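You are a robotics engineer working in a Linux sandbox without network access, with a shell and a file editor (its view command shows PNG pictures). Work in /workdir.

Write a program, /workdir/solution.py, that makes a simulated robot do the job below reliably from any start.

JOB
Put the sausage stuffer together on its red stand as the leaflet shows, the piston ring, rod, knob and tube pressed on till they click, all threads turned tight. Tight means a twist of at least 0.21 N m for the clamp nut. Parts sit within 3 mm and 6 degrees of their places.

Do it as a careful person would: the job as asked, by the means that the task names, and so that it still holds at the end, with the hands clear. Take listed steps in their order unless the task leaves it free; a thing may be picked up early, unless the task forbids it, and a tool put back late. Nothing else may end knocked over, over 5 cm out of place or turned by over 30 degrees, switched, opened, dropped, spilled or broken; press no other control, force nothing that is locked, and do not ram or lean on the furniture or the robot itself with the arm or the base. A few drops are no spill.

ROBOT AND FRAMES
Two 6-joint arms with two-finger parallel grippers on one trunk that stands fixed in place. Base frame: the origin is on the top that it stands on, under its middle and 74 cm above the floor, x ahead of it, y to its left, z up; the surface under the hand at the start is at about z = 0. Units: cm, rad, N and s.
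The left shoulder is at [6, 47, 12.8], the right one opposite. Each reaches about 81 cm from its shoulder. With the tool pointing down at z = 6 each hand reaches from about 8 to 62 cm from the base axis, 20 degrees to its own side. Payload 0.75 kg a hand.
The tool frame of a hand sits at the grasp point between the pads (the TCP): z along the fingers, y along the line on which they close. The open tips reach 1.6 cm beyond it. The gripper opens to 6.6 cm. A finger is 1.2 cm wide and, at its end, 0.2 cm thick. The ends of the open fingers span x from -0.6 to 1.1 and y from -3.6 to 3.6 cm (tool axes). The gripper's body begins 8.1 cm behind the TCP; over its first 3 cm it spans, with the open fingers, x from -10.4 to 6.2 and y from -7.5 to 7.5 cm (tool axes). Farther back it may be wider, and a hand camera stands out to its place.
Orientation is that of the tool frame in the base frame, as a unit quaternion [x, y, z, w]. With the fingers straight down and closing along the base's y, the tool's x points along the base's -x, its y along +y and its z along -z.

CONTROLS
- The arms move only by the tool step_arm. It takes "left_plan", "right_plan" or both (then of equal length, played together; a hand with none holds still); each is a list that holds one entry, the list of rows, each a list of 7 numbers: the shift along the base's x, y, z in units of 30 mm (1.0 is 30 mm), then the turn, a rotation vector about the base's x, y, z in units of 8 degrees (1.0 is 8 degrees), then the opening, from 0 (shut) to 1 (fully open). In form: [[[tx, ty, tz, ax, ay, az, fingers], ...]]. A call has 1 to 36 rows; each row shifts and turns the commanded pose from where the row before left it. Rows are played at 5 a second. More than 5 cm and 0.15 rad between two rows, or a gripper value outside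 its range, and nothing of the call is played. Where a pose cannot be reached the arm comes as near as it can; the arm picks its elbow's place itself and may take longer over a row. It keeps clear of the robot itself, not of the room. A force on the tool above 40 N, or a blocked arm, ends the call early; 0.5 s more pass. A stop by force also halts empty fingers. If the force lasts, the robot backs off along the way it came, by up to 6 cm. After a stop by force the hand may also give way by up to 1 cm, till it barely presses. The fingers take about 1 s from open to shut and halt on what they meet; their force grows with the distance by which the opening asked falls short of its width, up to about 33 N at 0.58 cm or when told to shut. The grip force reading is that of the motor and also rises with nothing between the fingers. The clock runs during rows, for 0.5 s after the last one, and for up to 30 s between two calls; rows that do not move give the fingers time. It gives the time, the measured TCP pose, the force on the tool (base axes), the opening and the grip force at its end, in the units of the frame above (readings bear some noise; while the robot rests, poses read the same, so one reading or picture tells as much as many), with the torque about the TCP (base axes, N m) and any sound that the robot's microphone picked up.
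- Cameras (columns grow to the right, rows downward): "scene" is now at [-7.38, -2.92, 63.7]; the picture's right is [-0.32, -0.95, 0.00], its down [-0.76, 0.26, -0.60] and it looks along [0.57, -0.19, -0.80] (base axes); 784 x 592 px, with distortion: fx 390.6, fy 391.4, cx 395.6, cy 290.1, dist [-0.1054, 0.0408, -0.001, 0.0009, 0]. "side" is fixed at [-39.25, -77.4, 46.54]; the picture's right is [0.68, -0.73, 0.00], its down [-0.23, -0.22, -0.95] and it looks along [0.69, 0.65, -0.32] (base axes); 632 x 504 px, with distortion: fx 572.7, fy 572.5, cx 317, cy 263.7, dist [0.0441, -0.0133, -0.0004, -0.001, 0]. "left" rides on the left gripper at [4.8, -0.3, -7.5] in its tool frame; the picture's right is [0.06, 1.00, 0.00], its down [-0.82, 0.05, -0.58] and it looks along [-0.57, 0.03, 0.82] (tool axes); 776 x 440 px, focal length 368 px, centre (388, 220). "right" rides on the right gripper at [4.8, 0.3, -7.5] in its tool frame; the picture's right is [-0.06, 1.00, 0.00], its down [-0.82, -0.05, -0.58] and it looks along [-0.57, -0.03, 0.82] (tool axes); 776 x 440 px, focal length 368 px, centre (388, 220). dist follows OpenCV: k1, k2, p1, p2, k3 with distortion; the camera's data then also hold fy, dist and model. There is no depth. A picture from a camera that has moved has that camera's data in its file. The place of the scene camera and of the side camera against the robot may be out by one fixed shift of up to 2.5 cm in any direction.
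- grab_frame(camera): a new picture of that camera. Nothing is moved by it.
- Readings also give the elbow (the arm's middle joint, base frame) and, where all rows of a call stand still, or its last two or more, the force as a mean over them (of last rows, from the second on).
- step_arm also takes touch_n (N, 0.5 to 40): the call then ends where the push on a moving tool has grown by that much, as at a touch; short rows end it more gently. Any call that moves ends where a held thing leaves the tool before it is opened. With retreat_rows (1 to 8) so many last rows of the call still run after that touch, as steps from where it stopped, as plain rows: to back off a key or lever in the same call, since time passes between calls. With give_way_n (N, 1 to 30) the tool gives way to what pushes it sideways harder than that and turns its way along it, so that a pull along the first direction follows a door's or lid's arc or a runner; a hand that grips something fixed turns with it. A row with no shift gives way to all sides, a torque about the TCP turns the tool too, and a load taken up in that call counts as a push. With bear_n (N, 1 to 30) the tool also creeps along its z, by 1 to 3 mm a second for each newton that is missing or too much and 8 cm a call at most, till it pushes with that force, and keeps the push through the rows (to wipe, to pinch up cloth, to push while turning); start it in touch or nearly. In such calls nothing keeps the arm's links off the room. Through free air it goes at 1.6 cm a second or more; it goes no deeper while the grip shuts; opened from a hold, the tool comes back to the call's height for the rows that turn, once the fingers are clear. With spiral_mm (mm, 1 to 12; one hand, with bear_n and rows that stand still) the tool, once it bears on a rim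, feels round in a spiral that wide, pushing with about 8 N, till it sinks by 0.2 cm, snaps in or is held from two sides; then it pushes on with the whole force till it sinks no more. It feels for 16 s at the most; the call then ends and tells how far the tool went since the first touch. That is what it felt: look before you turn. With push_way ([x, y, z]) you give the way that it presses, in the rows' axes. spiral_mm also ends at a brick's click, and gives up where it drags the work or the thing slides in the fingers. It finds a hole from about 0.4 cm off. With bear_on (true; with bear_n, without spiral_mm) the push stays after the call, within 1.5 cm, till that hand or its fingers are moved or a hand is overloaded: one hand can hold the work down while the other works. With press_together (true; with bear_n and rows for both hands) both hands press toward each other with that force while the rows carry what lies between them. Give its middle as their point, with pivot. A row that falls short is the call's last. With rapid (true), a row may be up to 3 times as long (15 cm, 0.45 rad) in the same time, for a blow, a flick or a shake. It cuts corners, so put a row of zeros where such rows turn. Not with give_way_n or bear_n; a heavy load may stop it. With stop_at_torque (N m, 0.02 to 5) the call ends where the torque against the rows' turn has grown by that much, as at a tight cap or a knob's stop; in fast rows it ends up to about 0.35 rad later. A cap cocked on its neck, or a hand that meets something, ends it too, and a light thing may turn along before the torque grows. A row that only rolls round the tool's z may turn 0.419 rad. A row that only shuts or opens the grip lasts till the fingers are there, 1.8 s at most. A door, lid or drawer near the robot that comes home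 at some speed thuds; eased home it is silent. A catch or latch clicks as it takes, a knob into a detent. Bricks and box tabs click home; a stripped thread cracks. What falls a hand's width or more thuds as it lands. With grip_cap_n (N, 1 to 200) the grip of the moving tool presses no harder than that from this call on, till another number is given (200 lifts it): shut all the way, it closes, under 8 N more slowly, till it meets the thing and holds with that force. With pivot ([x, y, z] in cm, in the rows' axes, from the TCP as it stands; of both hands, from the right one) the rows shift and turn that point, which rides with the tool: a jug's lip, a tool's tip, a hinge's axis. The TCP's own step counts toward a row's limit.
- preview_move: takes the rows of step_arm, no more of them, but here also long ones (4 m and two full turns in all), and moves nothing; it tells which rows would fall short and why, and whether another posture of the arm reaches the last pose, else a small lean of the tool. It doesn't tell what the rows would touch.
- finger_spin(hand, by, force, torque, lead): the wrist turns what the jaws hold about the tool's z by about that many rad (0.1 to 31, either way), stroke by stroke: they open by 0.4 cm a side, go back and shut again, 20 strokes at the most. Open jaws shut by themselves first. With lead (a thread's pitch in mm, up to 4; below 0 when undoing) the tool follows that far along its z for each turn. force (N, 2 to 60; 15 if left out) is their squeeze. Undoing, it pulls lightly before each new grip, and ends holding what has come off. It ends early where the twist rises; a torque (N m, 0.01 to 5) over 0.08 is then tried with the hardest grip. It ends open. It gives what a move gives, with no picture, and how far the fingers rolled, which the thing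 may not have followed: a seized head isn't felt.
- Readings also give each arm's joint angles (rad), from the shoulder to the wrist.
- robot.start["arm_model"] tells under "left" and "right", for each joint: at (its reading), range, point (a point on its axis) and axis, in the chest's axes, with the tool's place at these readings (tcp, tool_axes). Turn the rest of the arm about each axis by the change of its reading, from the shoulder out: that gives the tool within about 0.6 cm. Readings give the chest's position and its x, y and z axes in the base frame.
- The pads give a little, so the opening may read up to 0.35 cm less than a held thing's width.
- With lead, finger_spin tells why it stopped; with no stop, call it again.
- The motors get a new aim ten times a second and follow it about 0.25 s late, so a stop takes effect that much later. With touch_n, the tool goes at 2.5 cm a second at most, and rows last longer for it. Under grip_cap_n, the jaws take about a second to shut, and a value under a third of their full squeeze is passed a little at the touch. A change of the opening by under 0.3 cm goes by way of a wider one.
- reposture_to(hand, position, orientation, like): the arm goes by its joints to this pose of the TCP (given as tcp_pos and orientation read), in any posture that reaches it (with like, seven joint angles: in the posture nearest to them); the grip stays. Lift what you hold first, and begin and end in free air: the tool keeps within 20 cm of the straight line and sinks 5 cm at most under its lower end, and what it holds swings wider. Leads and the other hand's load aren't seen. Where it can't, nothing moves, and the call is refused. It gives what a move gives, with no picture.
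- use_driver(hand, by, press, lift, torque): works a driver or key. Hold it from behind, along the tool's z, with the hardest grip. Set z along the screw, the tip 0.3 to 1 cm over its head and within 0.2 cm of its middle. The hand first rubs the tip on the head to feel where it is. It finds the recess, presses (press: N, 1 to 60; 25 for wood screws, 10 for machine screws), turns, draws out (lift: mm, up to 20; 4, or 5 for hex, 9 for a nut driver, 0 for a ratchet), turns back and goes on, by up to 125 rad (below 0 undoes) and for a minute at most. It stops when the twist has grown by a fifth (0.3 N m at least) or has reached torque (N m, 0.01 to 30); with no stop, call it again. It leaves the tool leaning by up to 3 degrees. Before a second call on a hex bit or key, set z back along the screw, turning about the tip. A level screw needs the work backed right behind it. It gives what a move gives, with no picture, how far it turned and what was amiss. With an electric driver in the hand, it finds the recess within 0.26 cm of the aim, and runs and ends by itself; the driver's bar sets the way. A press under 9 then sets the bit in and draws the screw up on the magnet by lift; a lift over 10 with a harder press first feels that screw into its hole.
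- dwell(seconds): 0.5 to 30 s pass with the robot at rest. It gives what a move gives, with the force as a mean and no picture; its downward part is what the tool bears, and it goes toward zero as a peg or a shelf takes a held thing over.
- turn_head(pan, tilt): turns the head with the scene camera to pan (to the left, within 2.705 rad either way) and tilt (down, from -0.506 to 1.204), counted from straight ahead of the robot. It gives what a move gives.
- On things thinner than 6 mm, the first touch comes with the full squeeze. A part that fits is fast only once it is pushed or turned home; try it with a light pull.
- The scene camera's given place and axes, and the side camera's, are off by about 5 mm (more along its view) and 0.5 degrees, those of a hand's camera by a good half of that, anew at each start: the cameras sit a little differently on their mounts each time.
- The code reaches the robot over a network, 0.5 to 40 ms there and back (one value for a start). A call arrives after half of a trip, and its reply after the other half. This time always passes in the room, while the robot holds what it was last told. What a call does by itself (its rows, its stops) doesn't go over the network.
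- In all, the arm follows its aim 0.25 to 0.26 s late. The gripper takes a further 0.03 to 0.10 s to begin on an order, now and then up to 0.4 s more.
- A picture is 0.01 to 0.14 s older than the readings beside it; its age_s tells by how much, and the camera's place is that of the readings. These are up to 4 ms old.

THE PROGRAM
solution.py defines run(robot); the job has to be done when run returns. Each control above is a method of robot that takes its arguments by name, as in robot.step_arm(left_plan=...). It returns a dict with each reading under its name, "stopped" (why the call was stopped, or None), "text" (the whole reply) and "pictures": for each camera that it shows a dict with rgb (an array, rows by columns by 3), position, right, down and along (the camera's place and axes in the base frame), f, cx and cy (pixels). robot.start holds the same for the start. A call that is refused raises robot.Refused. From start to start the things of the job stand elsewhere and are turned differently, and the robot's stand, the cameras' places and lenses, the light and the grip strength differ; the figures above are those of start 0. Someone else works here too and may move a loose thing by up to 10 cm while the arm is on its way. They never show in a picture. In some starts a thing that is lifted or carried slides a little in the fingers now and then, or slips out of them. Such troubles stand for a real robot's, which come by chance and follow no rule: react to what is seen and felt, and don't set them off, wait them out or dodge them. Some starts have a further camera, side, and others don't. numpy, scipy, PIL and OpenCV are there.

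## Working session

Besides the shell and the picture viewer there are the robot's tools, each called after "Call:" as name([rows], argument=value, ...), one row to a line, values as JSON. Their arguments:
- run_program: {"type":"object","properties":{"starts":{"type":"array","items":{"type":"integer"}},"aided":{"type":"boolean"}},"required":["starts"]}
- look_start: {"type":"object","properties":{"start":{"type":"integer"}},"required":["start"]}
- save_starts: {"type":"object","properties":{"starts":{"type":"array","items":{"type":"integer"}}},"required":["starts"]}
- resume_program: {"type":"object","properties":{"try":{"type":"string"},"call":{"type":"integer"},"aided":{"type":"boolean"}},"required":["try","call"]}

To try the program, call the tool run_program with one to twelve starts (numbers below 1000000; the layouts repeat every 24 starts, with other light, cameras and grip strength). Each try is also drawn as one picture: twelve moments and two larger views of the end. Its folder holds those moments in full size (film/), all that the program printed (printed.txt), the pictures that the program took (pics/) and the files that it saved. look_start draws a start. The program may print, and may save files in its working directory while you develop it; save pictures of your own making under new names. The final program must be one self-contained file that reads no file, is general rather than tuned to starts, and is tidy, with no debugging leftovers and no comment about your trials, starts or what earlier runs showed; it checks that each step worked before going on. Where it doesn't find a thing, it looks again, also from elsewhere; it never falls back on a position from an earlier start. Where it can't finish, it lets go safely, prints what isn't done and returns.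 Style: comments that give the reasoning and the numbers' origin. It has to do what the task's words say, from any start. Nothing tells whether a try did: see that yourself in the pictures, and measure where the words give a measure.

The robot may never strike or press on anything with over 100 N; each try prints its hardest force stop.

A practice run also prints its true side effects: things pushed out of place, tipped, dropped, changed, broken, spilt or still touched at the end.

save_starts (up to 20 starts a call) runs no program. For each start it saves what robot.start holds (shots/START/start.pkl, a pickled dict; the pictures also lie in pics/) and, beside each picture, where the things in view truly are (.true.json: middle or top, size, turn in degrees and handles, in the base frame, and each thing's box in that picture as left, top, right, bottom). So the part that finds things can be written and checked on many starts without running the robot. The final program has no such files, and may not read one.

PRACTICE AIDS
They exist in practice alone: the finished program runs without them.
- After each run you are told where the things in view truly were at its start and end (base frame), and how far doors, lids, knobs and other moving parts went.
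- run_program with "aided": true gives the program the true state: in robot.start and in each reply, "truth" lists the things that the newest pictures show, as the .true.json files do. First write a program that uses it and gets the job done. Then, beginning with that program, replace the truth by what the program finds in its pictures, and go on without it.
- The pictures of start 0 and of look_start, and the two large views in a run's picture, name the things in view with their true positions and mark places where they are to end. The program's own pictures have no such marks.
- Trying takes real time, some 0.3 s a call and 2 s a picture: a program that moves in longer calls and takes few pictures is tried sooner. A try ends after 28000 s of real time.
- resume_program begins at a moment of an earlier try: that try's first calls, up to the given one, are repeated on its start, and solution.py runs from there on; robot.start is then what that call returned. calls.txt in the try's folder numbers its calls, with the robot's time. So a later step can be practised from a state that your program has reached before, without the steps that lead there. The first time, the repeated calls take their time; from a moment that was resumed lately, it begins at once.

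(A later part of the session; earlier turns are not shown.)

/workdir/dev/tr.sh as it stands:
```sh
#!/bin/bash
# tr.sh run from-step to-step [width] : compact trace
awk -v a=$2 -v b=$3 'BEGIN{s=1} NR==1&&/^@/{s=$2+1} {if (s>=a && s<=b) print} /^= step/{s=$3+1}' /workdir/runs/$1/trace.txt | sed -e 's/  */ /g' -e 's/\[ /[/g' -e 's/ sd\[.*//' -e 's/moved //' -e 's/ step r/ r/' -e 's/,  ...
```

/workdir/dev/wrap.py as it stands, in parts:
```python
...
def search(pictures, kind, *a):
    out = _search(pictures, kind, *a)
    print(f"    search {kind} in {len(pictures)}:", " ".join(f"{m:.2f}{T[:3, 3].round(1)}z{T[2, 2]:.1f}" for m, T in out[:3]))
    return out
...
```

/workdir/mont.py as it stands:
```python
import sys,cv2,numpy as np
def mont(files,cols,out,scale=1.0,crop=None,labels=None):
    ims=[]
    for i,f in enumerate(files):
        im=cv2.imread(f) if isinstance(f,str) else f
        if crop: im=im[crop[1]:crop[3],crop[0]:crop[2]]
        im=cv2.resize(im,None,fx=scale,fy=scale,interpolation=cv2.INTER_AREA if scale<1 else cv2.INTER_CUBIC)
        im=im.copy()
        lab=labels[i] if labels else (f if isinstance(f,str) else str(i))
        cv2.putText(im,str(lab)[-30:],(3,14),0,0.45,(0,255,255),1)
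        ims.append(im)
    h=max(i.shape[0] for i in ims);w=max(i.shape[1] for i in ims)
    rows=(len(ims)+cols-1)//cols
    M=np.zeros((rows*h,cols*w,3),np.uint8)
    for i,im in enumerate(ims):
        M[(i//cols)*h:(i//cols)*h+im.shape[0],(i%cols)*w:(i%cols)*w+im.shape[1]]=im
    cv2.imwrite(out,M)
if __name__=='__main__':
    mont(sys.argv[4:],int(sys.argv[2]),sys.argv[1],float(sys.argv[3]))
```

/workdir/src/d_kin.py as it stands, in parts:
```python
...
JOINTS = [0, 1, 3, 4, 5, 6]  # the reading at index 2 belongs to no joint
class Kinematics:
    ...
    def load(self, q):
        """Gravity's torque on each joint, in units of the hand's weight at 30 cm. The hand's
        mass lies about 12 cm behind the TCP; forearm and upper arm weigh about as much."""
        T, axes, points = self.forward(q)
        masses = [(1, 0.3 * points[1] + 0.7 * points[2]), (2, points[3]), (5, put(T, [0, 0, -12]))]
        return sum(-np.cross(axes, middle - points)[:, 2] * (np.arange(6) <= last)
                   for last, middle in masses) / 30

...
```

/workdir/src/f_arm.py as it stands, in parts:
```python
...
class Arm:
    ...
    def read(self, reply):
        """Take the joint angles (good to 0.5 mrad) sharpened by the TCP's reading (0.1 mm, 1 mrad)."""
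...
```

View /workdir/v/a.png

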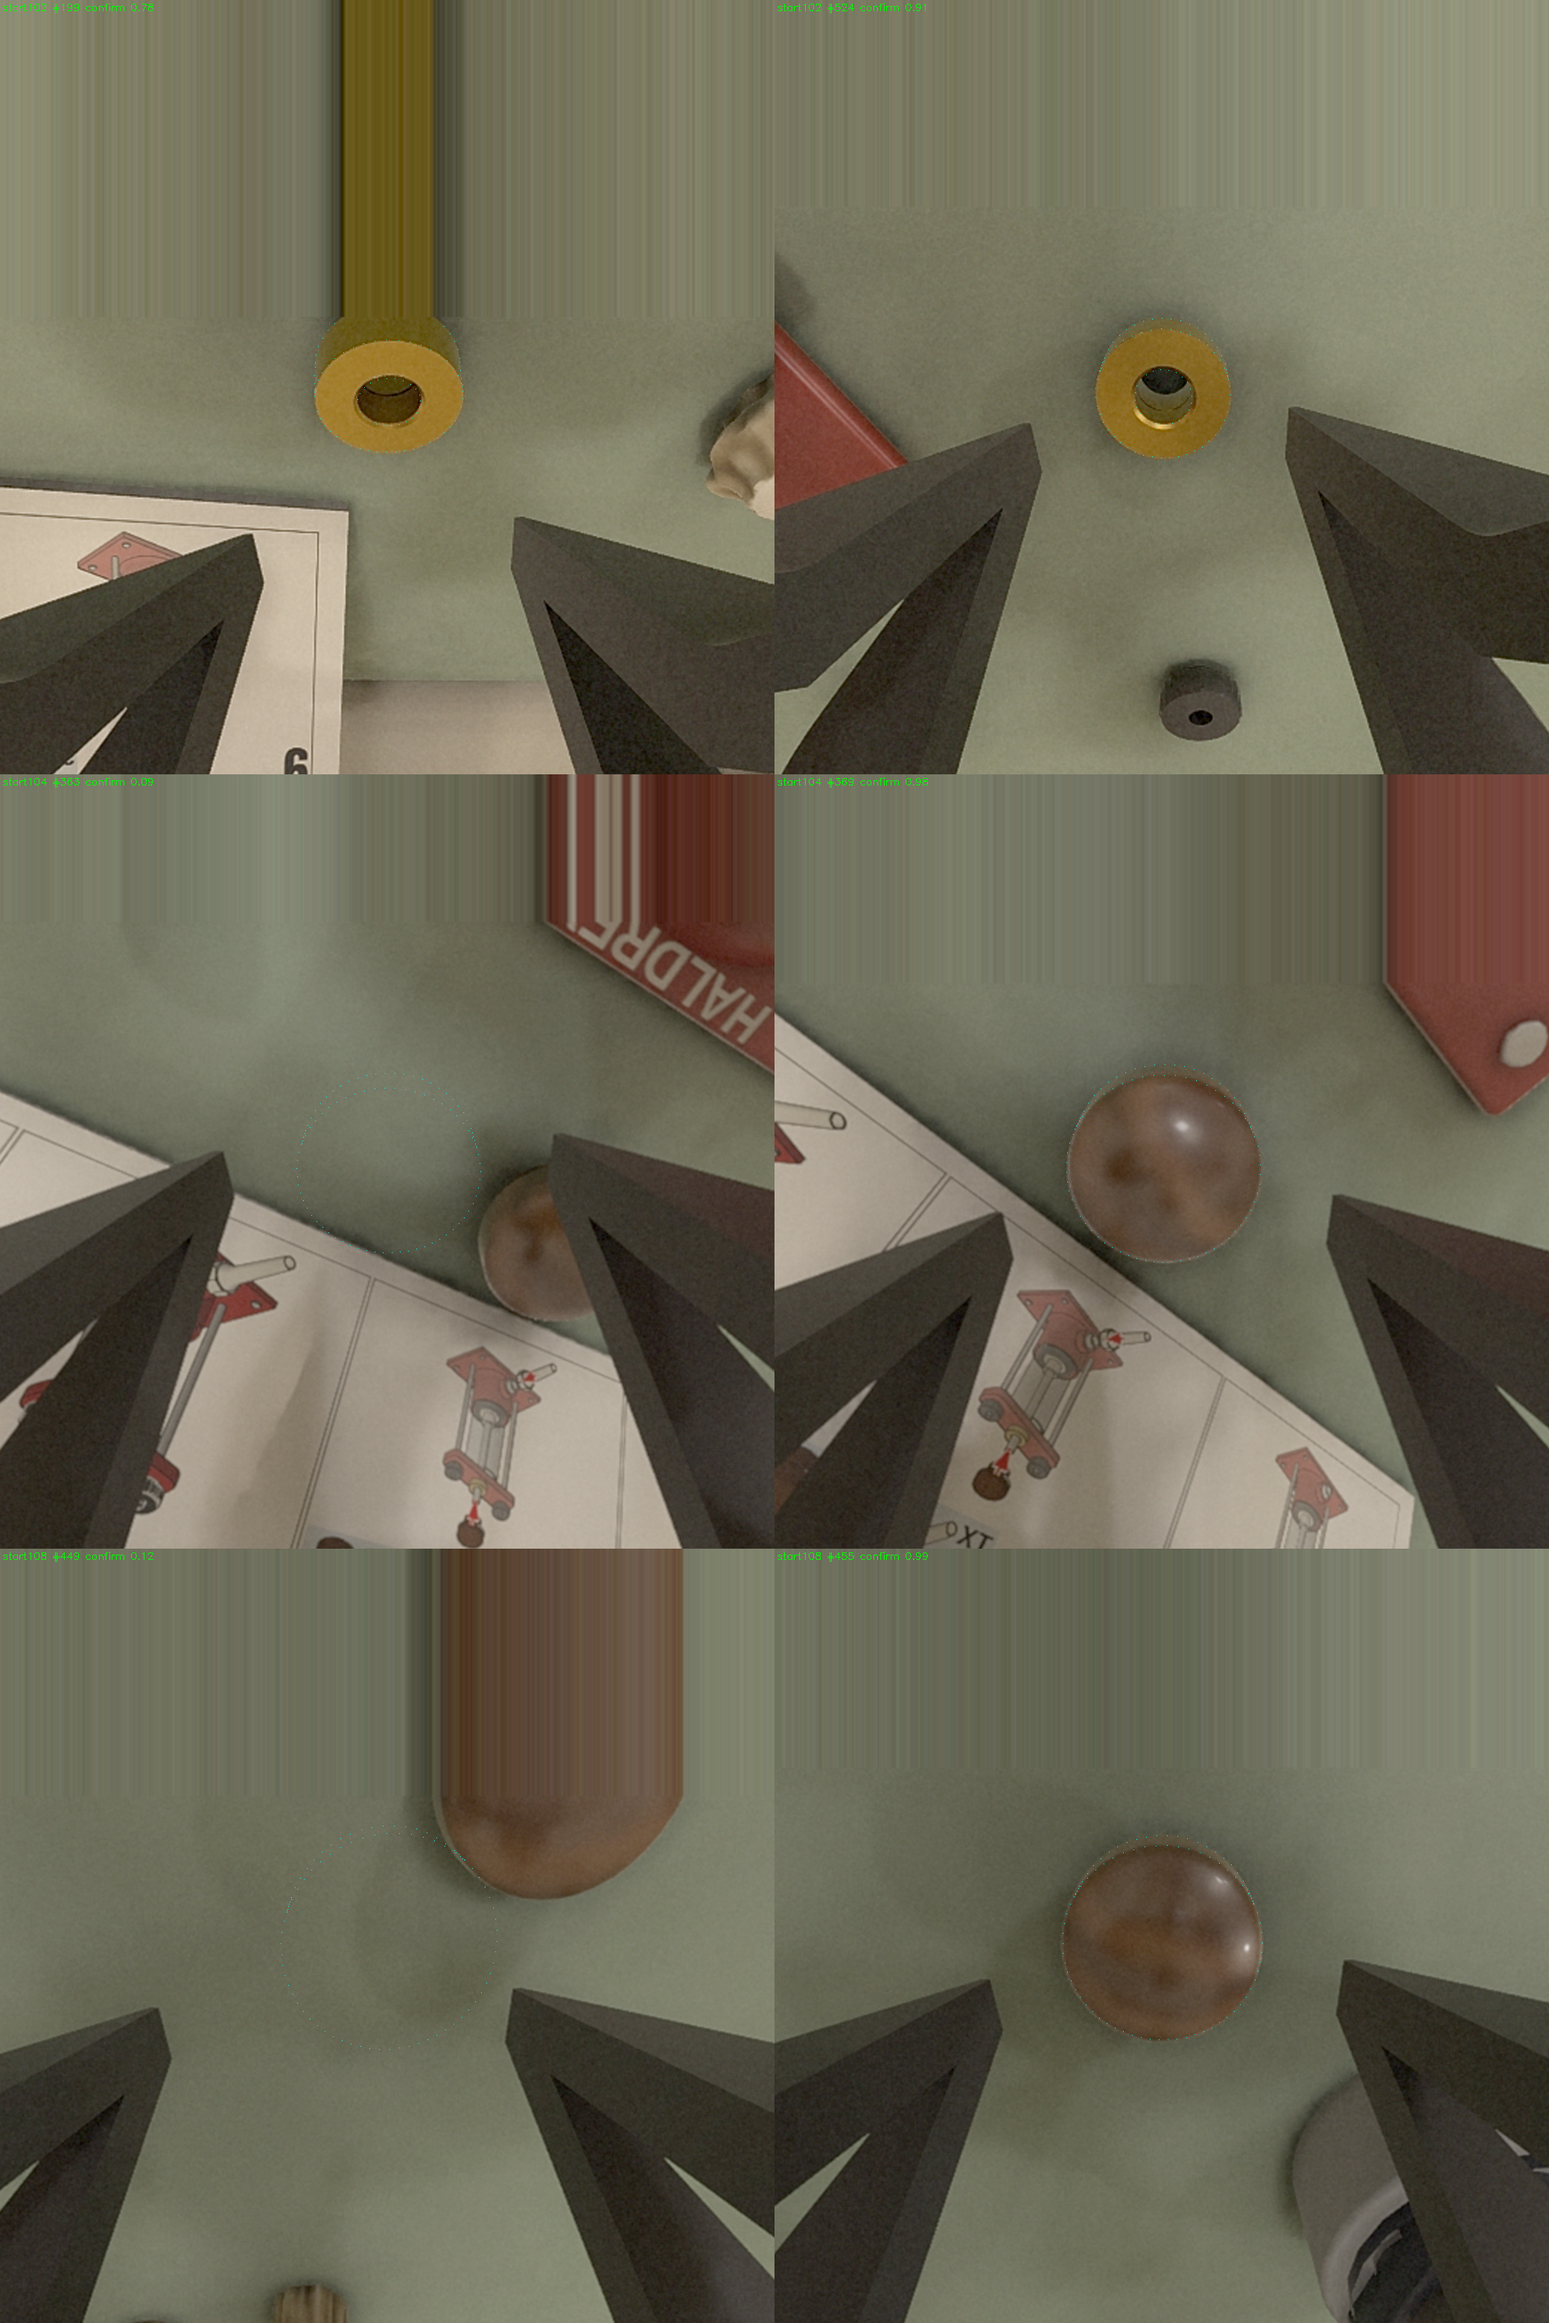

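```bash
cd /workdir; cat > /tmp/t3.py <<'E'
import re,glob,numpy as np,collections
np.set_printoptions(precision=2,suppress=True,linewidth=200)
R=collections.defaultdict(list)
H={'seal':.25,'piston':1.7,'ring':.35,'rod':7.5,'barrel':6.25,'yoke':.6,'bush':1,'nut':.8,'knob':1.68}
for run in sorted(glob.glob('/workdir/runs/024*')):
    z=None
    for l in open(run+'/trace.txt'):
        m=re.search(r"fit confirm (\w+) share (\S+).*at\[(.*?)\]",l)
        if m and float(m.group(2))>.47: z=(m.group(1),float(m.group(3).split()[2]))
        m=re.search(r"pic truth \[\('(\w+)', \[(.*?)\].*'believed', \[(.*?)\]",l)
        if m and z and z[0]==m.group(1) and z[0]!='nut':
            t=np.array(eval(m.group(2)));b=np.array(eval(m.group(3)))
            R[z[0]].append((z[1],b[2]-t[2],b[2]-t[2]-z[1]+{'seal':1.75,'ring':1.75,'rod':.8}.get(z[0],0)));z=None
for k,v in R.items():
    v=np.array(v);print(k,'\n z fit',v[:,0],'\n believed-true',v[:,1],'\n if z fixed',v[:,2])
E
python /tmp/t3.py | head -32
```

```text
seal 
 z fit [1.77 1.53 1.48 1.68 1.59 1.73 1.64 1.69 1.56 1.64 1.68 1.82] 
 believed-true [ 0.   -0.17 -0.15 -0.08 -0.19 -0.02 -0.09 -0.01 -0.16 -0.13 -0.02  0.06] 
 if z fixed [-0.02  0.05  0.12 -0.01 -0.03  0.    0.02  0.05  0.03 -0.02  0.05 -0.01]
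piston 
 z fit [ 0.02 -0.21 -0.25 -0.1  -0.15 -0.11 -0.15 -0.11 -0.06  0.05  0.07 -0.1 ] 
 believed-true [-0.01 -0.25 -0.22 -0.13 -0.12 -0.11 -0.13 -0.46  0.02  0.06  0.09 -0.16] 
 if z fixed [-0.03 -0.04  0.03 -0.03  0.03 -0.    0.02 -0.35  0.08  0.01  0.02 -0.06]
ring 
 z fit [1.76 1.68 1.65 1.68 1.61 1.87 1.63 1.71 1.42 1.66 1.58 1.86] 
 believed-true [ 0.   -0.05  0.    0.02 -0.13  0.08 -0.12 -0.02 -0.32 -0.06 -0.13  0.09] 
 if z fixed [-0.01  0.02  0.1   0.09  0.01 -0.04  0.    0.02  0.01  0.03  0.04 -0.02]
rod 
 z fit [0.94 0.89 0.93 0.95 0.99 0.96 0.86 1.   0.88 1.01 0.73 1.07] 
 believed-true [ 0.1   0.09  0.17  0.15  0.24  0.17  0.08  0.22  0.07  0.24 -0.06  0.18] 
 if z fixed [-0.04 -0.    0.04  0.    0.05  0.01  0.02  0.02 -0.01  0.03  0.01 -0.09]
barrel 
 z fit [-0.04 -0.09 -0.2  -0.06  0.03 -0.05 -0.01 -0.02  0.08  0.01  0.09  0.06  0.01] 
 believed-true [-0.17 -0.55 -0.16 -0.05  0.08 -0.12 -0.03 -0.05  0.12 -0.04  0.03 -0.01 -0.03] 
 if z fixed [-0.13 -0.46  0.04  0.01  0.05 -0.07 -0.02 -0.03  0.04 -0.05 -0.06 -0.07 -0.04]
yoke 
 z fit [ 0.12  0.06 -0.08 -0.03  0.2   0.13  0.07 -0.02  0.15  0.04  0.23] 
 believed-true [-0.02  0.04 -0.05 -0.06  0.19  0.14  0.11 -0.06  0.16  0.05  0.24] 
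 if z fixed [-0.14 -0.02  0.03 -0.03 -0.01  0.01  0.04 -0.04  0.01  0.01  0.01]
bush 
 z fit [-0.21 -0.19 -0.66 -0.25 -0.2  -0.07 -0.04 -0.12 -0.08 -0.09  0.13 -0.08] 
 believed-true [-0.26 -0.21 -1.02 -0.28 -0.19 -0.18 -0.05 -0.54 -0.04 -0.12  0.08 -0.14] 
 if z fixed [-0.05 -0.02 -0.36 -0.03  0.01 -0.11 -0.01 -0.42  0.04 -0.03 -0.05 -0.06]
knob 
 z fit [ 0.05 -0.16 -0.38 -0.07 -0.01  0.09 -0.25 -0.11  0.03  0.12  0.07] 
 believed-true [ 0.03 -0.15 -0.37 -0.1  -0.03  0.15 -0.34 -0.07  0.    0.14  0.03] 
 if z fixed [-0.02  0.01  0.01 -0.03 -0.02  0.06 -0.09  0.04 -0.03  0.02 -0.04]
```

```bash
cd /workdir; dev/tr.sh 024_start105 3 3 190 | grep -v "fit loose" | grep -v sight_stand | head -28; echo; dev/tr.sh 024_start107 5 5 190 | grep -v "fit loose" | grep -v sight_stand | grep -v " r4 "| head -100
```

```text
> pick [seal]
 #30 t55.6 r10 p[9.17 -33.45 15.45] F[3.4 6.2 5.5] Mz0.02 q6 -0.326 w6.61 g0.0 
 #31 t56.4 r1 p[9.33 -33.57 15.43] F[1.5 7.6 2.8] Mz-0.06 q6 -0.347 w6.61 g0.0 
 settled [-0.48 -0.36 -0.44]
 #32 t59.1 r11 p[9.77 -33.83 6.51] F[0.3 0.9 6.5] Mz0.04 q6 -0.37 w6.61 g0.0 
 #33 pic truth [(seal [-20.7 -17.72 2.0] 0 88.0)]
 fit confirm seal share 0.90 mm[1.42 -1.32 0.05] deg[0.4 -0.21 -0.03] at[-20.55 -17.87 1.71] axis[-0.19 -0.36]
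 #34 t60.3 r2 p[9.83 -34.01 4.64] F[-0.9 1.1 7.4] Mz0.06 q6 -0.37 w6.61 g0.0 
 #35 t61.7 r4 p[10.06 -33.92 4.46] F[1.9 0.2 6.7] Mz0.07 q6 -0.368 w6.61 g0.1 
 #36 t63.0 r4 p[9.92 -33.88 4.49] F[1.8 -0.5 7.2] Mz0.07 q6 -0.361 w6.61 g0.0 
 #37 t64.4 r4 p[9.89 -33.87 4.61] F[1.2 0.1 6.3] Mz0.02 q6 -0.349 w6.61 g0.1 
 #38 t65.7 r4 p[9.78 -33.81 4.51] F[2.2 -0.2 5.7] Mz0.07 q6 -0.346 w6.61 g0.0 
 settled [0.71 0.14 1.53]
 #39 t66.7 r2 p[9.83 -33.79 4.42] F[-1.5 0.5 6.8] Mz0.03 q6 -0.349 w6.61 g0.1 right hand out of reach approached as far as the arm can: row 2 (row 2: the arm would meet the robots body; shor
 #40 t67.7 r2 p[9.73 -34.02 4.91] F[-0.7 1.8 -9.9] Mz-0.03 q6 -0.347 w0.43 g0.1 
 #41 t68.6 r2 p[9.68 -34.21 5.47] F[-0.7 0.4 -8.4] Mz-0.07 q6 -0.342 w6.41 g1.1 
mount seal: the seal could not be gripped
> pick [seal]
> hunt [seal]
 #42 t71.4 r10 p[5.57 -43.34 27.1] F[-1.0 1.8 -8.4] Mz-0.06 q6 0.113 w6.61 g0.0 
 #43 pic truth [(seal [-20.7 -17.72 2.0] 0 88.0)]
 #44 t74.8 r13 p[15.01 -38.15 20.93] F[-0.7 0.3 5.8] Mz0.01 q6 -1.784 w6.61 g0.2 
 #45 pic truth [(seal [-20.7 -17.72 2.0] 0 88.0)]
 search seal in 2: 0.80[10.8 -33.9 1.7]z1.0 0.58[10.7 -33.8 1.4]z1.0
 #46 t78.8 r14 p[9.68 -33.78 7.19] F[1.1 0.3 6.4] Mz0.01 q6 -0.079 w6.61 g0.1 
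 #47 pic truth [(seal [-20.7 -17.72 2.0] 0 88.0)]
 fit confirm seal share 0.91 mm[0.56 -0. 0.62] deg[0.2 -0.36 -0.03] at[-20.54 -17.85 1.73] axis[-0.36 -0.26]
 #48 t80.0 r2 p[9.86 -33.87 4.8] F[-0.4 0.5 5.2] Mz0.03 q6 -0.079 w6.61 g0.2 

> pick [ring]
 #103 t156.9 r17 p[35.59 -40.31 6.66] F[2.6 -0.4 5.1] Mz0.0 q6 -0.447 w6.57 g0.1 
 #104 pic truth [(ring [-0.6 -24.92 2.1] 0 99.0)]
 fit confirm ring share 0.81 mm[-0.63 -0.63 -0.57] deg[-0.14 -0.12 -0.01] at[-0.62 -24.95 1.71] axis[-0.14 0.15]
 #105 t157.9 r2 p[35.33 -40.48 4.51] F[1.6 0.6 5.3] Mz-0.07 q6 -0.459 w6.57 g0.0 
 settled [0.38 0.32 0.48]
 #112 t166.8 r2 p[35.47 -40.43 3.49] F[1.9 1.0 6.7] Mz0.01 q6 -0.45 w6.57 g0.0 
 #113 t168.2 r2 p[35.49 -40.47 3.43] F[-1.1 0.9 0.0] Mz-0.02 q6 -0.456 w5.0 g33.0 
 #114 t169.3 r3 p[35.61 -40.51 6.03] F[-1.4 0.2 -8.0] Mz-0.02 q6 -0.456 w5.0 g32.9 
> bring [4 5.6]
 #115 pic truth [(ring [-0.5 -24.92 4.7] 1 98.0) (believed [-0.47 -25.0 4.68])]
 fit firm ring share 0.82 mm[-0.31 -0.08 1.33] deg[0.13 0.07 0.01] at[-0.5 -25.01 4.46] axis[0.11 0.22]
 #116 t177.8 r31 p[36.01 -15.22 17.52] F[2.3 1.6 6.1] Mz0.05 q6 -0.091 w4.99 g32.3 
 #117 t178.5 r1 p[35.99 -15.26 17.48] F[-10.8 -10.4 -5.7] Mz-0.06 q6 -0.094 w4.99 g32.5 
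 settled [-0.53 -0.2 -0.8 ]
 #118 t180.2 r6 p[36.03 -15.24 11.68] F[2.0 1.4 4.9] Mz-0.01 q6 -0.096 w4.99 g32.1 
> enter [0.76 piston]
 #119 pic truth [(ring [0.1 0.08 10.4] 1 111.0) (believed [0.07 0.02 10.44])]
 fit firm ring share 0.80 mm[-0.29 -0.08 1.29] deg[0.22 0.2 0.04] at[0.07 0.02 10.09] axis[-0.32 -0.25]
 #120 t181.5 r2 p[35.95 -15.3 8.74] F[2.1 3.1 4.1] Mz0.09 q6 -0.094 w4.99 g32.8 
 settled [0.15 0.24 -0.62]
 #122 t184.0 r3 p[36.05 -15.27 7.85] F[2.5 1.7 10.5] Mz0.03 q6 -0.087 w4.99 g32.7 
 lower to -0.09: 0.24 aside(base) [0.51 0.36 -0. ]
 lower to 1.76: 1.82 aside(base) [0.11 -1.34 0. ]
 #124 pic truth [(ring [0.1 -0.12 8.1] 5 110.0) (believed [0.06 -0.18 8.18])]
 fit firm ring share 0.77 mm[-0.27 -0.04 1.14] deg[0.22 0.15 0.03] at[0.06 -0.18 7.81] axis[-0.43 -0.16]
 SLID ring mm[0.51 0.25 -1.42] deg[-0.55 5.3 2.44]
 #125 t186.4 r1 p[36.07 -15.43 8.69] F[2.3 1.5 5.6] Mz-0.09 q6 -0.124 w4.98 g32.3 
 settled [1.12 -1.94 0.39]
 lower to -0.09: 0.86 aside(base) [1.6 -1.7 0. ]
 #139 t204.6 r3 p[35.95 -15.22 9.42] F[-0.7 -1.0 -7.2] Mz-0.01 q6 -0.122 w4.98 g32.7 
 lower to 1.76: 1.85 aside(base) [-0.44 0.83 -0. ]
 #140 pic truth [(ring [0.0 0.08 8.2] 1 112.0) (believed [-0.01 0.03 8.2])]
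 fit firm ring share 0.80 mm[0.02 -0.08 0.11] deg[0.14 0.15 -0.77] at[-0.02 -0. 7.86] axis[2.94 4.15]
 SLID ring mm[-0.26 -0.04 -0.29] deg[-0.19 -4.04 0.29]
 #141 t205.7 r1 p[36.01 -15.31 8.81] F[1.2 2.2 4.9] Mz-0.06 q6 -0.126 w4.98 g32.3 
 settled [0.28 0.4 0.98]
 lower to -0.09: 0.86 aside(base) [0.92 1.32 -0. ]
 #143 t208.1 r3 p[35.97 -15.45 9.47] F[-0.6 -1.1 -8.6] Mz-0.01 q6 -0.129 w4.98 g32.6 
 lower to 1.76: 1.92 aside(base) [0.01 -1.04 0. ]
 #144 pic truth [(ring [0.1 -0.12 8.2] 1 112.0) (believed [0.03 -0.21 8.27])]
 fit firm ring share 0.77 mm[-0. 0. -0.03] deg[0.13 0.28 -0.22] at[0.03 -0.22 7.92] axis[0.85 0.86]
 fit check piston share 0.88 mm[-2.89 1.88 0.4 ] deg[0.07 -0.01 0. ] at[-0.25 0.13 5.14] axis[-0.23 -0.54]
 #145 t209.4 r1 p[35.67 -15.21 8.9] F[2.3 1.5 5.3] Mz0.01 q6 -0.115 w4.98 g32.2 
 settled [-1.92 0.11 0.81]
 lower to -0.09: 0.66 aside(base) [-0. 0.14 -0. ]
 #159 t227.8 r3 p[35.53 -15.05 9.56] F[-1.9 -1.4 -7.0] Mz0.01 q6 -0.124 w4.98 g31.6 
 lower to 1.76: 2.01 aside(base) [-1.71 0.12 0. ]
 #160 pic truth [(ring [-0.4 0.28 8.3] 3 113.0) (believed [-0.39 0.19 8.36])]
 fit firm ring share 0.77 mm[0. 0.01 -0.12] deg[-0. 0.42 -0.17] at[-0.4 0.18 8. ] axis[0.91 0.92]
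 SLID ring mm[0.2 -0.01 -0.16] deg[-0.46 2.04 1.03]
 #161 t229.2 r1 p[35.65 -15.15 8.71] F[2.3 2.4 5.9] Mz-0.08 q6 -0.126 w4.98 g32.5 
 settled [2.36 1.11 0.22]
 lower to -0.09: 0.55 aside(base) [1.61 1.27 -0. ]
 lower to 1.76: 1.94 aside(base) [-1.25 -0.78 0. ]
 #176 pic truth [(ring [-0.4 0.08 8.2] 7 113.0) (believed [-0.44 0.03 8.31])]
 fit firm ring share 0.62 mm[0.1 0.08 -0.57] deg[-0.07 0.18 -0.15] at[-0.44 0.02 7.9 ] axis[1.26 2.75]
 SLID ring mm[0.32 0.01 -0.22] deg[-0.2 4.39 2.7 ]
 #177 t248.7 r1 p[35.77 -14.99 9.09] F[-8.4 -9.6 -0.8] Mz-0.1 q6 -0.169 w4.98 g32.6 
 settled [0.09 0.19 1.65]
 lower to -0.09: 0.50 aside(base) [-0.36 1.15 -0. ]
 lower to 1.76: 1.86 aside(base) [-1.33 -1.31 0. ]
 #183 pic truth [(ring [-0.3 0.08 8.1] 7 116.0) (believed [-0.31 -0.02 8.23])]
 fit firm ring share 0.79 mm[0.02 0.04 -0.15] deg[0.15 0.2 -1.43] at[-0.33 -0.05 7.87] axis[3.77 6.56]
 #184 t256.5 r1 p[35.8 -15.2 8.93] F[3.8 1.3 5.4] Mz-0.15 q6 -0.185 w4.98 g32.4 
mount ring: something is in the hands way
> bring [4 5.6]
 #196 pic truth [(ring [-0.1 -0.02 7.7] 7 117.0) (believed [-0.11 -0.06 7.77])]
 fit firm ring share 0.76 mm[0.01 0.03 -0.16] deg[0.1 0.25 -1.46] at[-0.13 -0.1 7.42] axis[3.36 6.67]
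 #197 t279.1 r32 p[35.69 -15.48 17.35] F[2.3 3.0 5.3] Mz-0.04 q6 1.859 w4.98 g32.7 
 #198 t279.8 r1 p[35.83 -15.61 17.31] F[-10.1 -10.2 -4.7] Mz0.01 q6 1.862 w4.98 g32.4 
 settled [0.64 -1.12 -1.87]
 #199 t281.5 r6 p[35.79 -15.43 11.43] F[3.3 1.2 6.1] Mz0.05 q6 1.866 w4.98 g32.0 
> enter [0.76 piston]
 #200 pic truth [(ring [-0.2 0.28 10.2] 7 -3.0) (believed [-0.2 0.25 10.27])]
 fit firm ring share 0.81 mm[0.06 -0.05 -0.19] deg[0.1 -0.3 -1.73] at[-0.22 0.29 9.92] axis[3.97 -5.96]
 #201 t282.9 r2 p[35.67 -15.51 8.6] F[2.0 2.9 4.4] Mz-0.03 q6 1.855 w4.98 g31.8 
 settled [-0.22 -0.02 -1.89]
 #211 t295.8 r3 p[35.69 -15.54 7.79] F[0.1 0.5 9.0] Mz0.01 q6 1.857 w4.98 g31.8 
 lower to -0.09: 0.27 aside(base) [-0.47 -0.44 0. ]
 lower to 1.76: 1.92 aside(base) [0.24 0.62 -0. ]
 #213 pic truth [(ring [-0.2 0.28 8.2] 6 -3.0) (believed [-0.21 0.24 8.27])]
 fit firm ring share 0.81 mm[0.08 -0.05 -0.17] deg[-0.02 -0.36 -1.81] at[-0.24 0.28 7.92] axis[4.38 -5.67]
 SLID ring mm[-0.18 0.1 0.17] deg[-0.31 -0.95 1.71]
 #214 t298.3 r1 p[35.78 -15.56 8.82] F[2.6 2.8 5.1] Mz0.02 q6 1.857 w4.98 g31.8 
 settled [0.12 0.19 0.56]
 lower to -0.09: 0.55 aside(base) [-0.12 0.74 0. ]
 lower to 1.76: 1.67 aside(base) [0.06 -0.14 -0. ]
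 #228 pic truth [(ring [-0.2 0.18 8.1] 2 -3.0) (believed [-0.22 0.17 8.02])]
 fit firm ring share 0.80 mm[-0.02 0.01 -0.01] deg[-0.01 -0.02 -0.09] at[-0.25 0.2 7.67] axis[3.82 -5.21]
 SLID ring mm[-0.69 -0.3 -0.6 ] deg[0.09 -9.42 0.52]
 #229 t316.5 r1 p[35.85 -15.52 8.47] F[2.8 1.4 5.4] Mz-0.04 q6 1.857 w4.97 g31.7 
 settled [0.53 -0.08 -1.33]
 #242 t333.4 r3 p[35.73 -15.49 7.65] F[3.2 2.0 12.2] Mz-0.06 q6 1.852 w4.97 g31.8 
 lower to -0.09: 0.19 aside(base) [0.11 -0.07 -0. ]
> press []
 #243 t334.1 r1 p[35.74 -15.48 7.62] F[5.3 4.1 17.3] Mz-0.01 q6 1.848 w4.97 g31.8 
 lower to -0.20: 0.14 aside(base) [0.32 0.14 -0. ]
 #244 t335.0 r2 p[35.76 -15.45 7.61] F[0.5 -0.8 16.8] Mz0.04 q6 1.848 w4.97 g32.2 
 lower to -0.50: 0.13 aside(base) [0.46 0.4 -0. ]
```

```bash
cd /workdir; dev/tr.sh 024_start107 5 5 170 | grep -v "fit loose" | grep -v sight_stand | grep -v " r4 "| sed -n '101,400p' | grep -v -e "fit firm" -e settled | cut -c1-150 | head -75; grep "#39 " runs/024_start105/trace.txt; grep -h "out of reach" runs/024_*/trace.txt | cut -c1-60,130-420 | head
```

```text
 #245 t336.1 r3 p[35.75 -15.41 7.58] F[1.4 0.3 20.9] Mz-0.02 q6 1.852 w4.97 g31.4 
 lower to -0.80: 0.11 aside(base) [0.44 0.79 -0. ]
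 lower to -1.10: 0.11 aside(base) [0.75 1.04 -0. ]
 lower to -1.40: 0.09 aside(base) [0.98 1.19 -0. ]
 #248 t340.3 r5 p[35.81 -15.38 7.53] F[-6.5 -5.5 31.7] Mz0.11 q6 1.843 w4.97 g31.5 
 lower to -1.70: 0.05 aside(base) [1.26 1.2 -0. ]
 #249 t342.2 r7 p[35.66 -15.55 9.96] F[-0.2 -1.9 -7.4] Mz0.02 q6 1.852 w4.97 g31.9 
 lower to 2.50: 2.50 aside(base) [-0.49 -0.69 0. ]
mount ring: the ring doesnt click
> bring [4 5.6]
 #250 pic truth [(ring [-0.3 0.18 8.8] 2 -2.0) (believed [-0.33 0.12 8.86])]
 #251 t345.5 r9 p[35.79 -15.45 17.34] F[1.2 0.7 4.3] Mz-0.06 q6 1.845 w4.97 g32.3 
 #252 t346.2 r1 p[35.56 -15.4 17.49] F[11.0 11.6 2.3] Mz-0.04 q6 1.84 w4.97 g32.4 
 #254 t349.3 r6 p[35.82 -15.54 11.42] F[1.2 2.8 5.8] Mz-0.05 q6 1.843 w4.97 g31.9 
> enter [0.76 piston]
 #255 pic truth [(ring [-0.1 0.18 10.3] 3 -2.0) (believed [-0.17 0.13 10.32])]
 #256 t350.6 r2 p[35.73 -15.6 8.72] F[2.0 2.6 5.4] Mz0.02 q6 1.834 w4.97 g31.8 
 #264 t360.9 r3 p[35.84 -15.38 7.6] F[1.6 1.2 10.2] Mz0.0 q6 1.84 w4.97 g31.8 
 lower to -0.09: 0.13 aside(base) [1.02 1.06 -0. ]
> press []
 #265 t361.6 r1 p[35.85 -15.37 7.58] F[2.9 0.9 12.7] Mz0.0 q6 1.84 w4.97 g31.4 
 lower to -0.20: 0.11 aside(base) [1.18 1.2 -0. ]
 #266 t362.6 r2 p[35.86 -15.36 7.55] F[2.4 3.0 18.8] Mz-0.08 q6 1.838 w4.97 g32.0 
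 lower to -0.50: 0.08 aside(base) [1.31 1.35 -0. ]
 #267 t363.7 r3 p[35.84 -15.35 7.54] F[3.6 2.8 19.1] Mz-0.05 q6 1.838 w4.97 g31.6 
 lower to -0.80: 0.07 aside(base) [1.15 1.4 -0. ]
 #268 t364.8 r3 p[35.83 -15.35 7.53] F[2.5 1.6 24.4] Mz0.04 q6 1.836 w4.97 g32.4 
 lower to -1.10: 0.05 aside(base) [1.21 1.53 -0. ]
 lower to -1.40: 0.05 aside(base) [1.28 1.55 -0. ]
 #270 t367.6 r5 p[35.83 -15.35 7.53] F[1.0 -0.1 32.2] Mz-0.04 q6 1.834 w4.97 g32.5 
 lower to -1.70: 0.05 aside(base) [1.35 1.7 -0. ]
 #271 t369.6 r7 p[35.73 -15.51 10.02] F[-0.9 -1.4 -9.6] Mz0.0 q6 1.834 w4.97 g31.8 
 lower to 2.50: 2.57 aside(base) [-0.11 -0. 0. ]
mount ring: the ring doesnt click
> lay_down []
> bring [4 5.6]
 #272 pic truth [(ring [-0.2 0.18 8.9] 2 -2.0) (believed [-0.25 0.17 8.92])]
 #273 t373.0 r9 p[36.02 -15.41 17.35] F[1.3 2.2 5.6] Mz-0.06 q6 1.834 w4.97 g31.7 
 #274 t373.7 r1 p[35.98 -15.52 17.38] F[11.7 12.6 3.5] Mz-0.03 q6 1.834 w4.97 g31.9 
 #277 t378.3 r7 p[35.8 -15.49 11.34] F[2.6 2.5 5.4] Mz-0.07 q6 1.834 w4.97 g31.9 
> enter [0.76 piston]
 #278 pic truth [(ring [-0.2 0.18 10.2] 2 -1.0) (believed [-0.18 0.18 10.25])]
 #279 t379.7 r2 p[35.72 -15.52 8.73] F[2.5 1.7 5.6] Mz-0.02 q6 1.827 w4.97 g31.9 
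 lower to -0.09: 0.15 aside(base) [0.12 0.65 0. ]
> press []
 #281 t381.7 r1 p[35.77 -15.4 7.61] F[1.1 -0.4 13.4] Mz-0.01 q6 1.827 w4.97 g31.8 
 lower to -0.20: 0.14 aside(base) [0.18 0.7 0. ]
 #282 t382.6 r2 p[35.77 -15.39 7.59] F[3.5 2.6 18.7] Mz0.0 q6 1.829 w4.97 g31.8 
 lower to -0.50: 0.12 aside(base) [0.2 0.85 0. ]
 #283 t383.8 r3 p[35.77 -15.37 7.58] F[1.7 1.0 22.7] Mz0.03 q6 1.831 w4.97 g31.6 
 lower to -0.80: 0.11 aside(base) [0.48 1.15 0. ]
 lower to -1.10: 0.10 aside(base) [0.36 1.17 0. ]
 lower to -1.40: 0.09 aside(base) [0.65 1.18 0. ]
 #286 t387.9 r5 p[35.81 -15.39 7.55] F[-7.8 -7.0 30.0] Mz0.0 q6 1.829 w4.97 g31.7 
 lower to -1.70: 0.07 aside(base) [0.69 1.14 0. ]
 #287 t389.6 r6 p[35.82 -15.38 7.53] F[-5.0 -3.8 36.4] Mz0.04 q6 1.827 w4.98 g32.1 
 lower to -2.00: 0.04 aside(base) [0.95 1.36 0. ]
 #288 t391.6 r7 p[35.74 -15.59 9.97] F[-1.4 -0.5 -8.1] Mz-0.02 q6 1.834 w4.98 g32.0 
 lower to 2.50: 2.51 aside(base) [-0.14 -0.99 -0. ]
mount ring: the ring doesnt click
> bring [4 5.6]
 #289 pic truth [(ring [-0.2 0.08 8.8] 2 -1.0) (believed [-0.24 0.09 8.86])]
 #290 t394.9 r9 p[35.97 -15.55 17.3] F[1.7 3.2 5.1] Mz-0.01 q6 1.827 w4.98 g32.1 
 #291 t395.6 r1 p[35.8 -15.5 17.23] F[12.1 12.2 2.2] Mz0.01 q6 1.827 w4.98 g32.5 
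 #292 t397.3 r6 p[35.71 -15.49 11.21] F[1.4 2.2 5.3] Mz0.03 q6 1.833 w4.98 g32.6 
> enter [0.76 piston]
 #293 pic truth [(ring [-0.2 0.18 10.1] 2 -1.0) (believed [-0.27 0.19 10.12])]
 #294 t398.7 r2 p[35.77 -15.45 8.5] F[1.9 2.5 4.7] Mz-0.01 q6 1.833 w4.98 g32.4 
 #295 t399.9 r3 p[35.92 -15.52 7.63] F[4.4 5.7 14.2] Mz0.06 q6 1.827 w4.98 g32.0 
 lower to -0.09: 0.18 aside(base) [1.8 -0.25 -0. ]
> press []
 #296 t400.8 r2 p[35.92 -15.51 7.61] F[6.0 3.7 16.6] Mz0.04 q6 1.827 w4.98 g32.5 heard: snap
 lower to -0.20: 0.15 aside(base) [1.75 -0.22 -0. ]
> let_go []
 #297 t401.7 r2 p[35.86 -15.58 7.61] F[4.6 2.7 0.0] Mz0.0 q6 1.827 w5.47 g0.0 
  #39 t66.7 step r2  p[9.83, -33.79, 4.42] F[-1.5, 0.5, 6.8] Mz0.03 q6 -0.349 w6.61 g0.1 right hand out of reach, approached as far as the arm can: row 2 (row 2: the arm would meet the robot's body; short by 0.5 cm and 0.0 rad)
  #39 t66.7 step r2  p[9.83, -33.79, 4.42] F[-1.5, 0.5, 6.8]ar as the arm can: row 2 (row 2: the arm would meet the robot's body; short by 0.5 cm and 0.0 rad)
```

```bash
cd /workdir; cat > /tmp/t4.py <<'E'
import re,glob,numpy as np,collections
for run in sorted(glob.glob('/workdir/runs/024*')):
    n=0;out=[]
    for l in open(run+'/trace.txt'):
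        if re.search(r"step r[456] ",l): n+=1
        elif 'settled' in l: out.append(n);n=0
        else: n=0
    out=np.array(out);print(run[-3:],len(out),'mean',out.mean().round(2),np.bincount(np.minimum(out,12)))
E
python /tmp/t4.py; python - <<'E'
exec(open('/workdir/dev/lib.py').read())
D=pickle.load(open('/workdir/runs/024_start107/log.pkl','rb'))
np.set_printoptions(precision=1,suppress=True,linewidth=200)
q0=None
for e in D['log']:
    if 125<=e['n']<=137 or 229<=e['n']<=241:
        q=np.array(e['r']['right_joint angles'])[JOINTS]
        if e['n'] in (125,229): q0=q;print()
        print(e['n'],e['r']['right_tcp_pos'],'q',(q-q0)*1e3,'aim',(e['aim']-q0)*1e3,'aim-q',(e['aim']-q)*1e3)
E
```

```text
100 46 mean 1.41 [27  7  3  2  3  1  0  0  0  1  2]
101 51 mean 1.2 [27 12  5  1  2  1  0  2  0  1]
102 84 mean 2.81 [38  9  7  5  3  4  2  3  4  2  0  1  6]
103 12 mean 0.67 [7 4 0 0 1]
104 51 mean 0.76 [33  9  4  3  0  0  1  1]
105 50 mean 1.92 [24 10  5  1  2  1  2  1  1  0  1  1  1]
106 50 mean 0.78 [34  6  6  2  0  0  0  1  1]
107 93 mean 4.84 [31  9  4  2  7  1  4  3  3  5  2  4 18]
108 51 mean 1.71 [32  7  1  1  2  2  0  2  0  1  1  0  2]
109 54 mean 1.19 [35  4  4  4  2  1  2  1  1]
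110 50 mean 0.26 [43  3  3  0  1]
111 48 mean 0.96 [28  9  5  1  3  1  0  1]

125 [36.07, -15.43, 8.69] q [0. 0. 0. 0. 0. 0.] aim [  3.5  18.3 -10.3 -15.3   3.2  -3.9] aim-q [  3.5  18.3 -10.3 -15.3   3.2  -3.9]
126 [35.99, -15.4, 8.8] q [ 1.  2. -5. -2. 12. -9.] aim [ -0.4  18.4 -10.4 -15.2   4.9   3.3] aim-q [ -1.4  16.4  -5.4 -13.2  -7.1  12.3]
127 [36.11, -15.59, 8.87] q [ -2.  -3.  -2.  -4.   9. -10.] aim [ -0.1  18.6 -10.2 -14.6   3.7   5. ] aim-q [  1.9  21.6  -8.2 -10.6  -5.3  15. ]
128 [35.9, -15.4, 8.91] q [ 1. -3. -4.  2. 12. -7.] aim [  1.1  19.8 -11.  -13.4   3.2   6.7] aim-q [  0.1  22.8  -7.  -15.4  -8.8  13.7]
129 [36.06, -15.4, 8.87] q [ 0.  2. -7. -2. 11. -5.] aim [  1.3  20.9 -11.3 -13.8   2.1   7.7] aim-q [  1.3  18.9  -4.3 -11.8  -8.9  12.7]
130 [36.1, -15.18, 8.84] q [  1.   7. -16.   2.  16.  -7.] aim [  1.8  21.1 -10.8 -13.3   1.2   8.1] aim-q [  0.8  14.1   5.2 -15.3 -14.8  15.1]
131 [36.26, -15.18, 8.84] q [  1.   9. -19.  -2.  12.  -7.] aim [  1.9  20.   -8.3 -13.7  -0.7   9. ] aim-q [  0.9  11.   10.7 -11.7 -12.7  16. ]
132 [35.89, -15.23, 8.55] q [ 3.  4. -2.  2.  0. -2.] aim [  2.2  18.6  -5.5 -13.2  -1.8   9.9] aim-q [ -0.8  14.6  -3.5 -15.2  -1.8  11.9]
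133 [35.81, -15.23, 8.37] q [ 7.  4.  7.  0. -9.  5.] aim [  1.9  18.2  -6.2 -13.6  -0.6   9.7] aim-q [ -5.1  14.2 -13.2 -13.6   8.4   4.7]
134 [35.86, -15.14, 8.32] q [ 5.  7.  2.  3. -7.  2.] aim [  1.   17.9  -8.5 -13.4   2.4   8.2] aim-q [ -4.   10.9 -10.5 -16.4   9.4   6.2]
135 [35.97, -15.38, 8.59] q [ 3.  0.  3. -4. -2.  4.] aim [  0.4  16.8  -9.9 -14.1   5.1   7.2] aim-q [ -2.6  16.8 -12.9 -10.1   7.1   3.2]
136 [36.07, -15.46, 8.69] q [-2.  2. -2.  0.  5. -3.] aim [  0.2  17.1 -11.5 -13.2   6.9   5.8] aim-q [  2.2  15.1  -9.5 -13.2   1.9   8.8]
137 [36.09, -15.51, 8.79] q [ -2.   0.  -4.   0.   7. -12.] aim [  1.1  17.2 -12.  -13.2   7.2   5.8] aim-q [  3.1  17.2  -8.  -13.2   0.2  17.8]

229 [35.85, -15.52, 8.47] q [0. 0. 0. 0. 0. 0.] aim [ -4.2   6.9   4.4  10.9 -10.9 -14.8] aim-q [ -4.2   6.9   4.4  10.9 -10.9 -14.8]
230 [35.78, -15.66, 8.41] q [  0.  -6.  12.  -2.  -8. -10.] aim [ -4.2   6.9   4.4  10.9 -10.  -20.3] aim-q [ -4.2  12.9  -7.6  12.9  -2.  -10.3]
231 [35.85, -15.39, 8.55] q [ 2.  3. -8.  0.  9. -7.] aim [ -3.6   7.4   1.8  11.6  -7.4 -19.4] aim-q [ -5.6   4.4   9.8  11.6 -16.4 -12.4]
232 [35.81, -15.36, 8.54] q [ 4.  1. -5. -2.  4. -7.] aim [ -3.5   5.9   3.7  11.9  -8.2 -19.3] aim-q [ -7.5   4.9   8.7  13.9 -12.2 -12.3]
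233 [35.63, -15.47, 8.36] q [ 4. -2.  9.  0. -5. -5.] aim [ -3.8   4.8   4.9  12.6  -8.1 -19.2] aim-q [ -7.8   6.8  -4.1  12.6  -3.1 -14.2]
234 [35.48, -15.47, 8.68] q [  7. -11.   9.   0.   0.  -2.] aim [ -4.2   4.5   3.3  12.8  -6.1 -19.4] aim-q [-11.2  15.5  -5.7  12.8  -6.1 -17.4]
235 [35.6, -15.46, 8.48] q [ 6. -2.  4.  1.  2. -5.] aim [ -5.1   6.    1.4  13.   -5.1 -20.3] aim-q [-11.1   8.   -2.6  12.   -7.1 -15.3]
236 [35.81, -15.49, 8.74] q [ 0. -4. -3.  1.  7. -9.] aim [ -5.6   5.7   0.7  13.   -4.7 -20.6] aim-q [ -5.6   9.7   3.7  12.  -11.7 -11.6]
237 [35.97, -15.5, 8.67] q [ -3.   0.  -7.   3.   7. -10.] aim [ -5.2   5.8   1.5  13.   -5.2 -20. ] aim-q [ -2.2   5.8   8.5  10.  -12.2 -10. ]
238 [35.77, -15.54, 8.85] q [ 0. -7. -2.  1. 11. -7.] aim [ -4.1   5.    3.   12.7  -5.7 -19.3] aim-q [ -4.1  12.    5.   11.7 -16.7 -12.3]
239 [35.49, -15.31, 8.87] q [11. -9.  0.  0.  9.  2.] aim [ -3.7   5.7   3.6  12.7  -6.9 -19.1] aim-q [-14.7  14.7   3.6  12.7 -15.9 -21.1]
240 [35.61, -15.5, 8.65] q [ 2. -6.  4.  5.  5. -7.] aim [ -5.1   6.8   3.7  12.9  -7.7 -20.9] aim-q [ -7.1  12.8  -0.3   7.9 -12.7 -13.9]
241 [35.77, -15.48, 8.49] q [ 2.  0.  0.  0.  4. -5.] aim [ -5.    7.3   3.1  12.1  -7.7 -20.7] aim-q [ -7.    7.3   3.1  12.1 -11.7 -15.7]
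```

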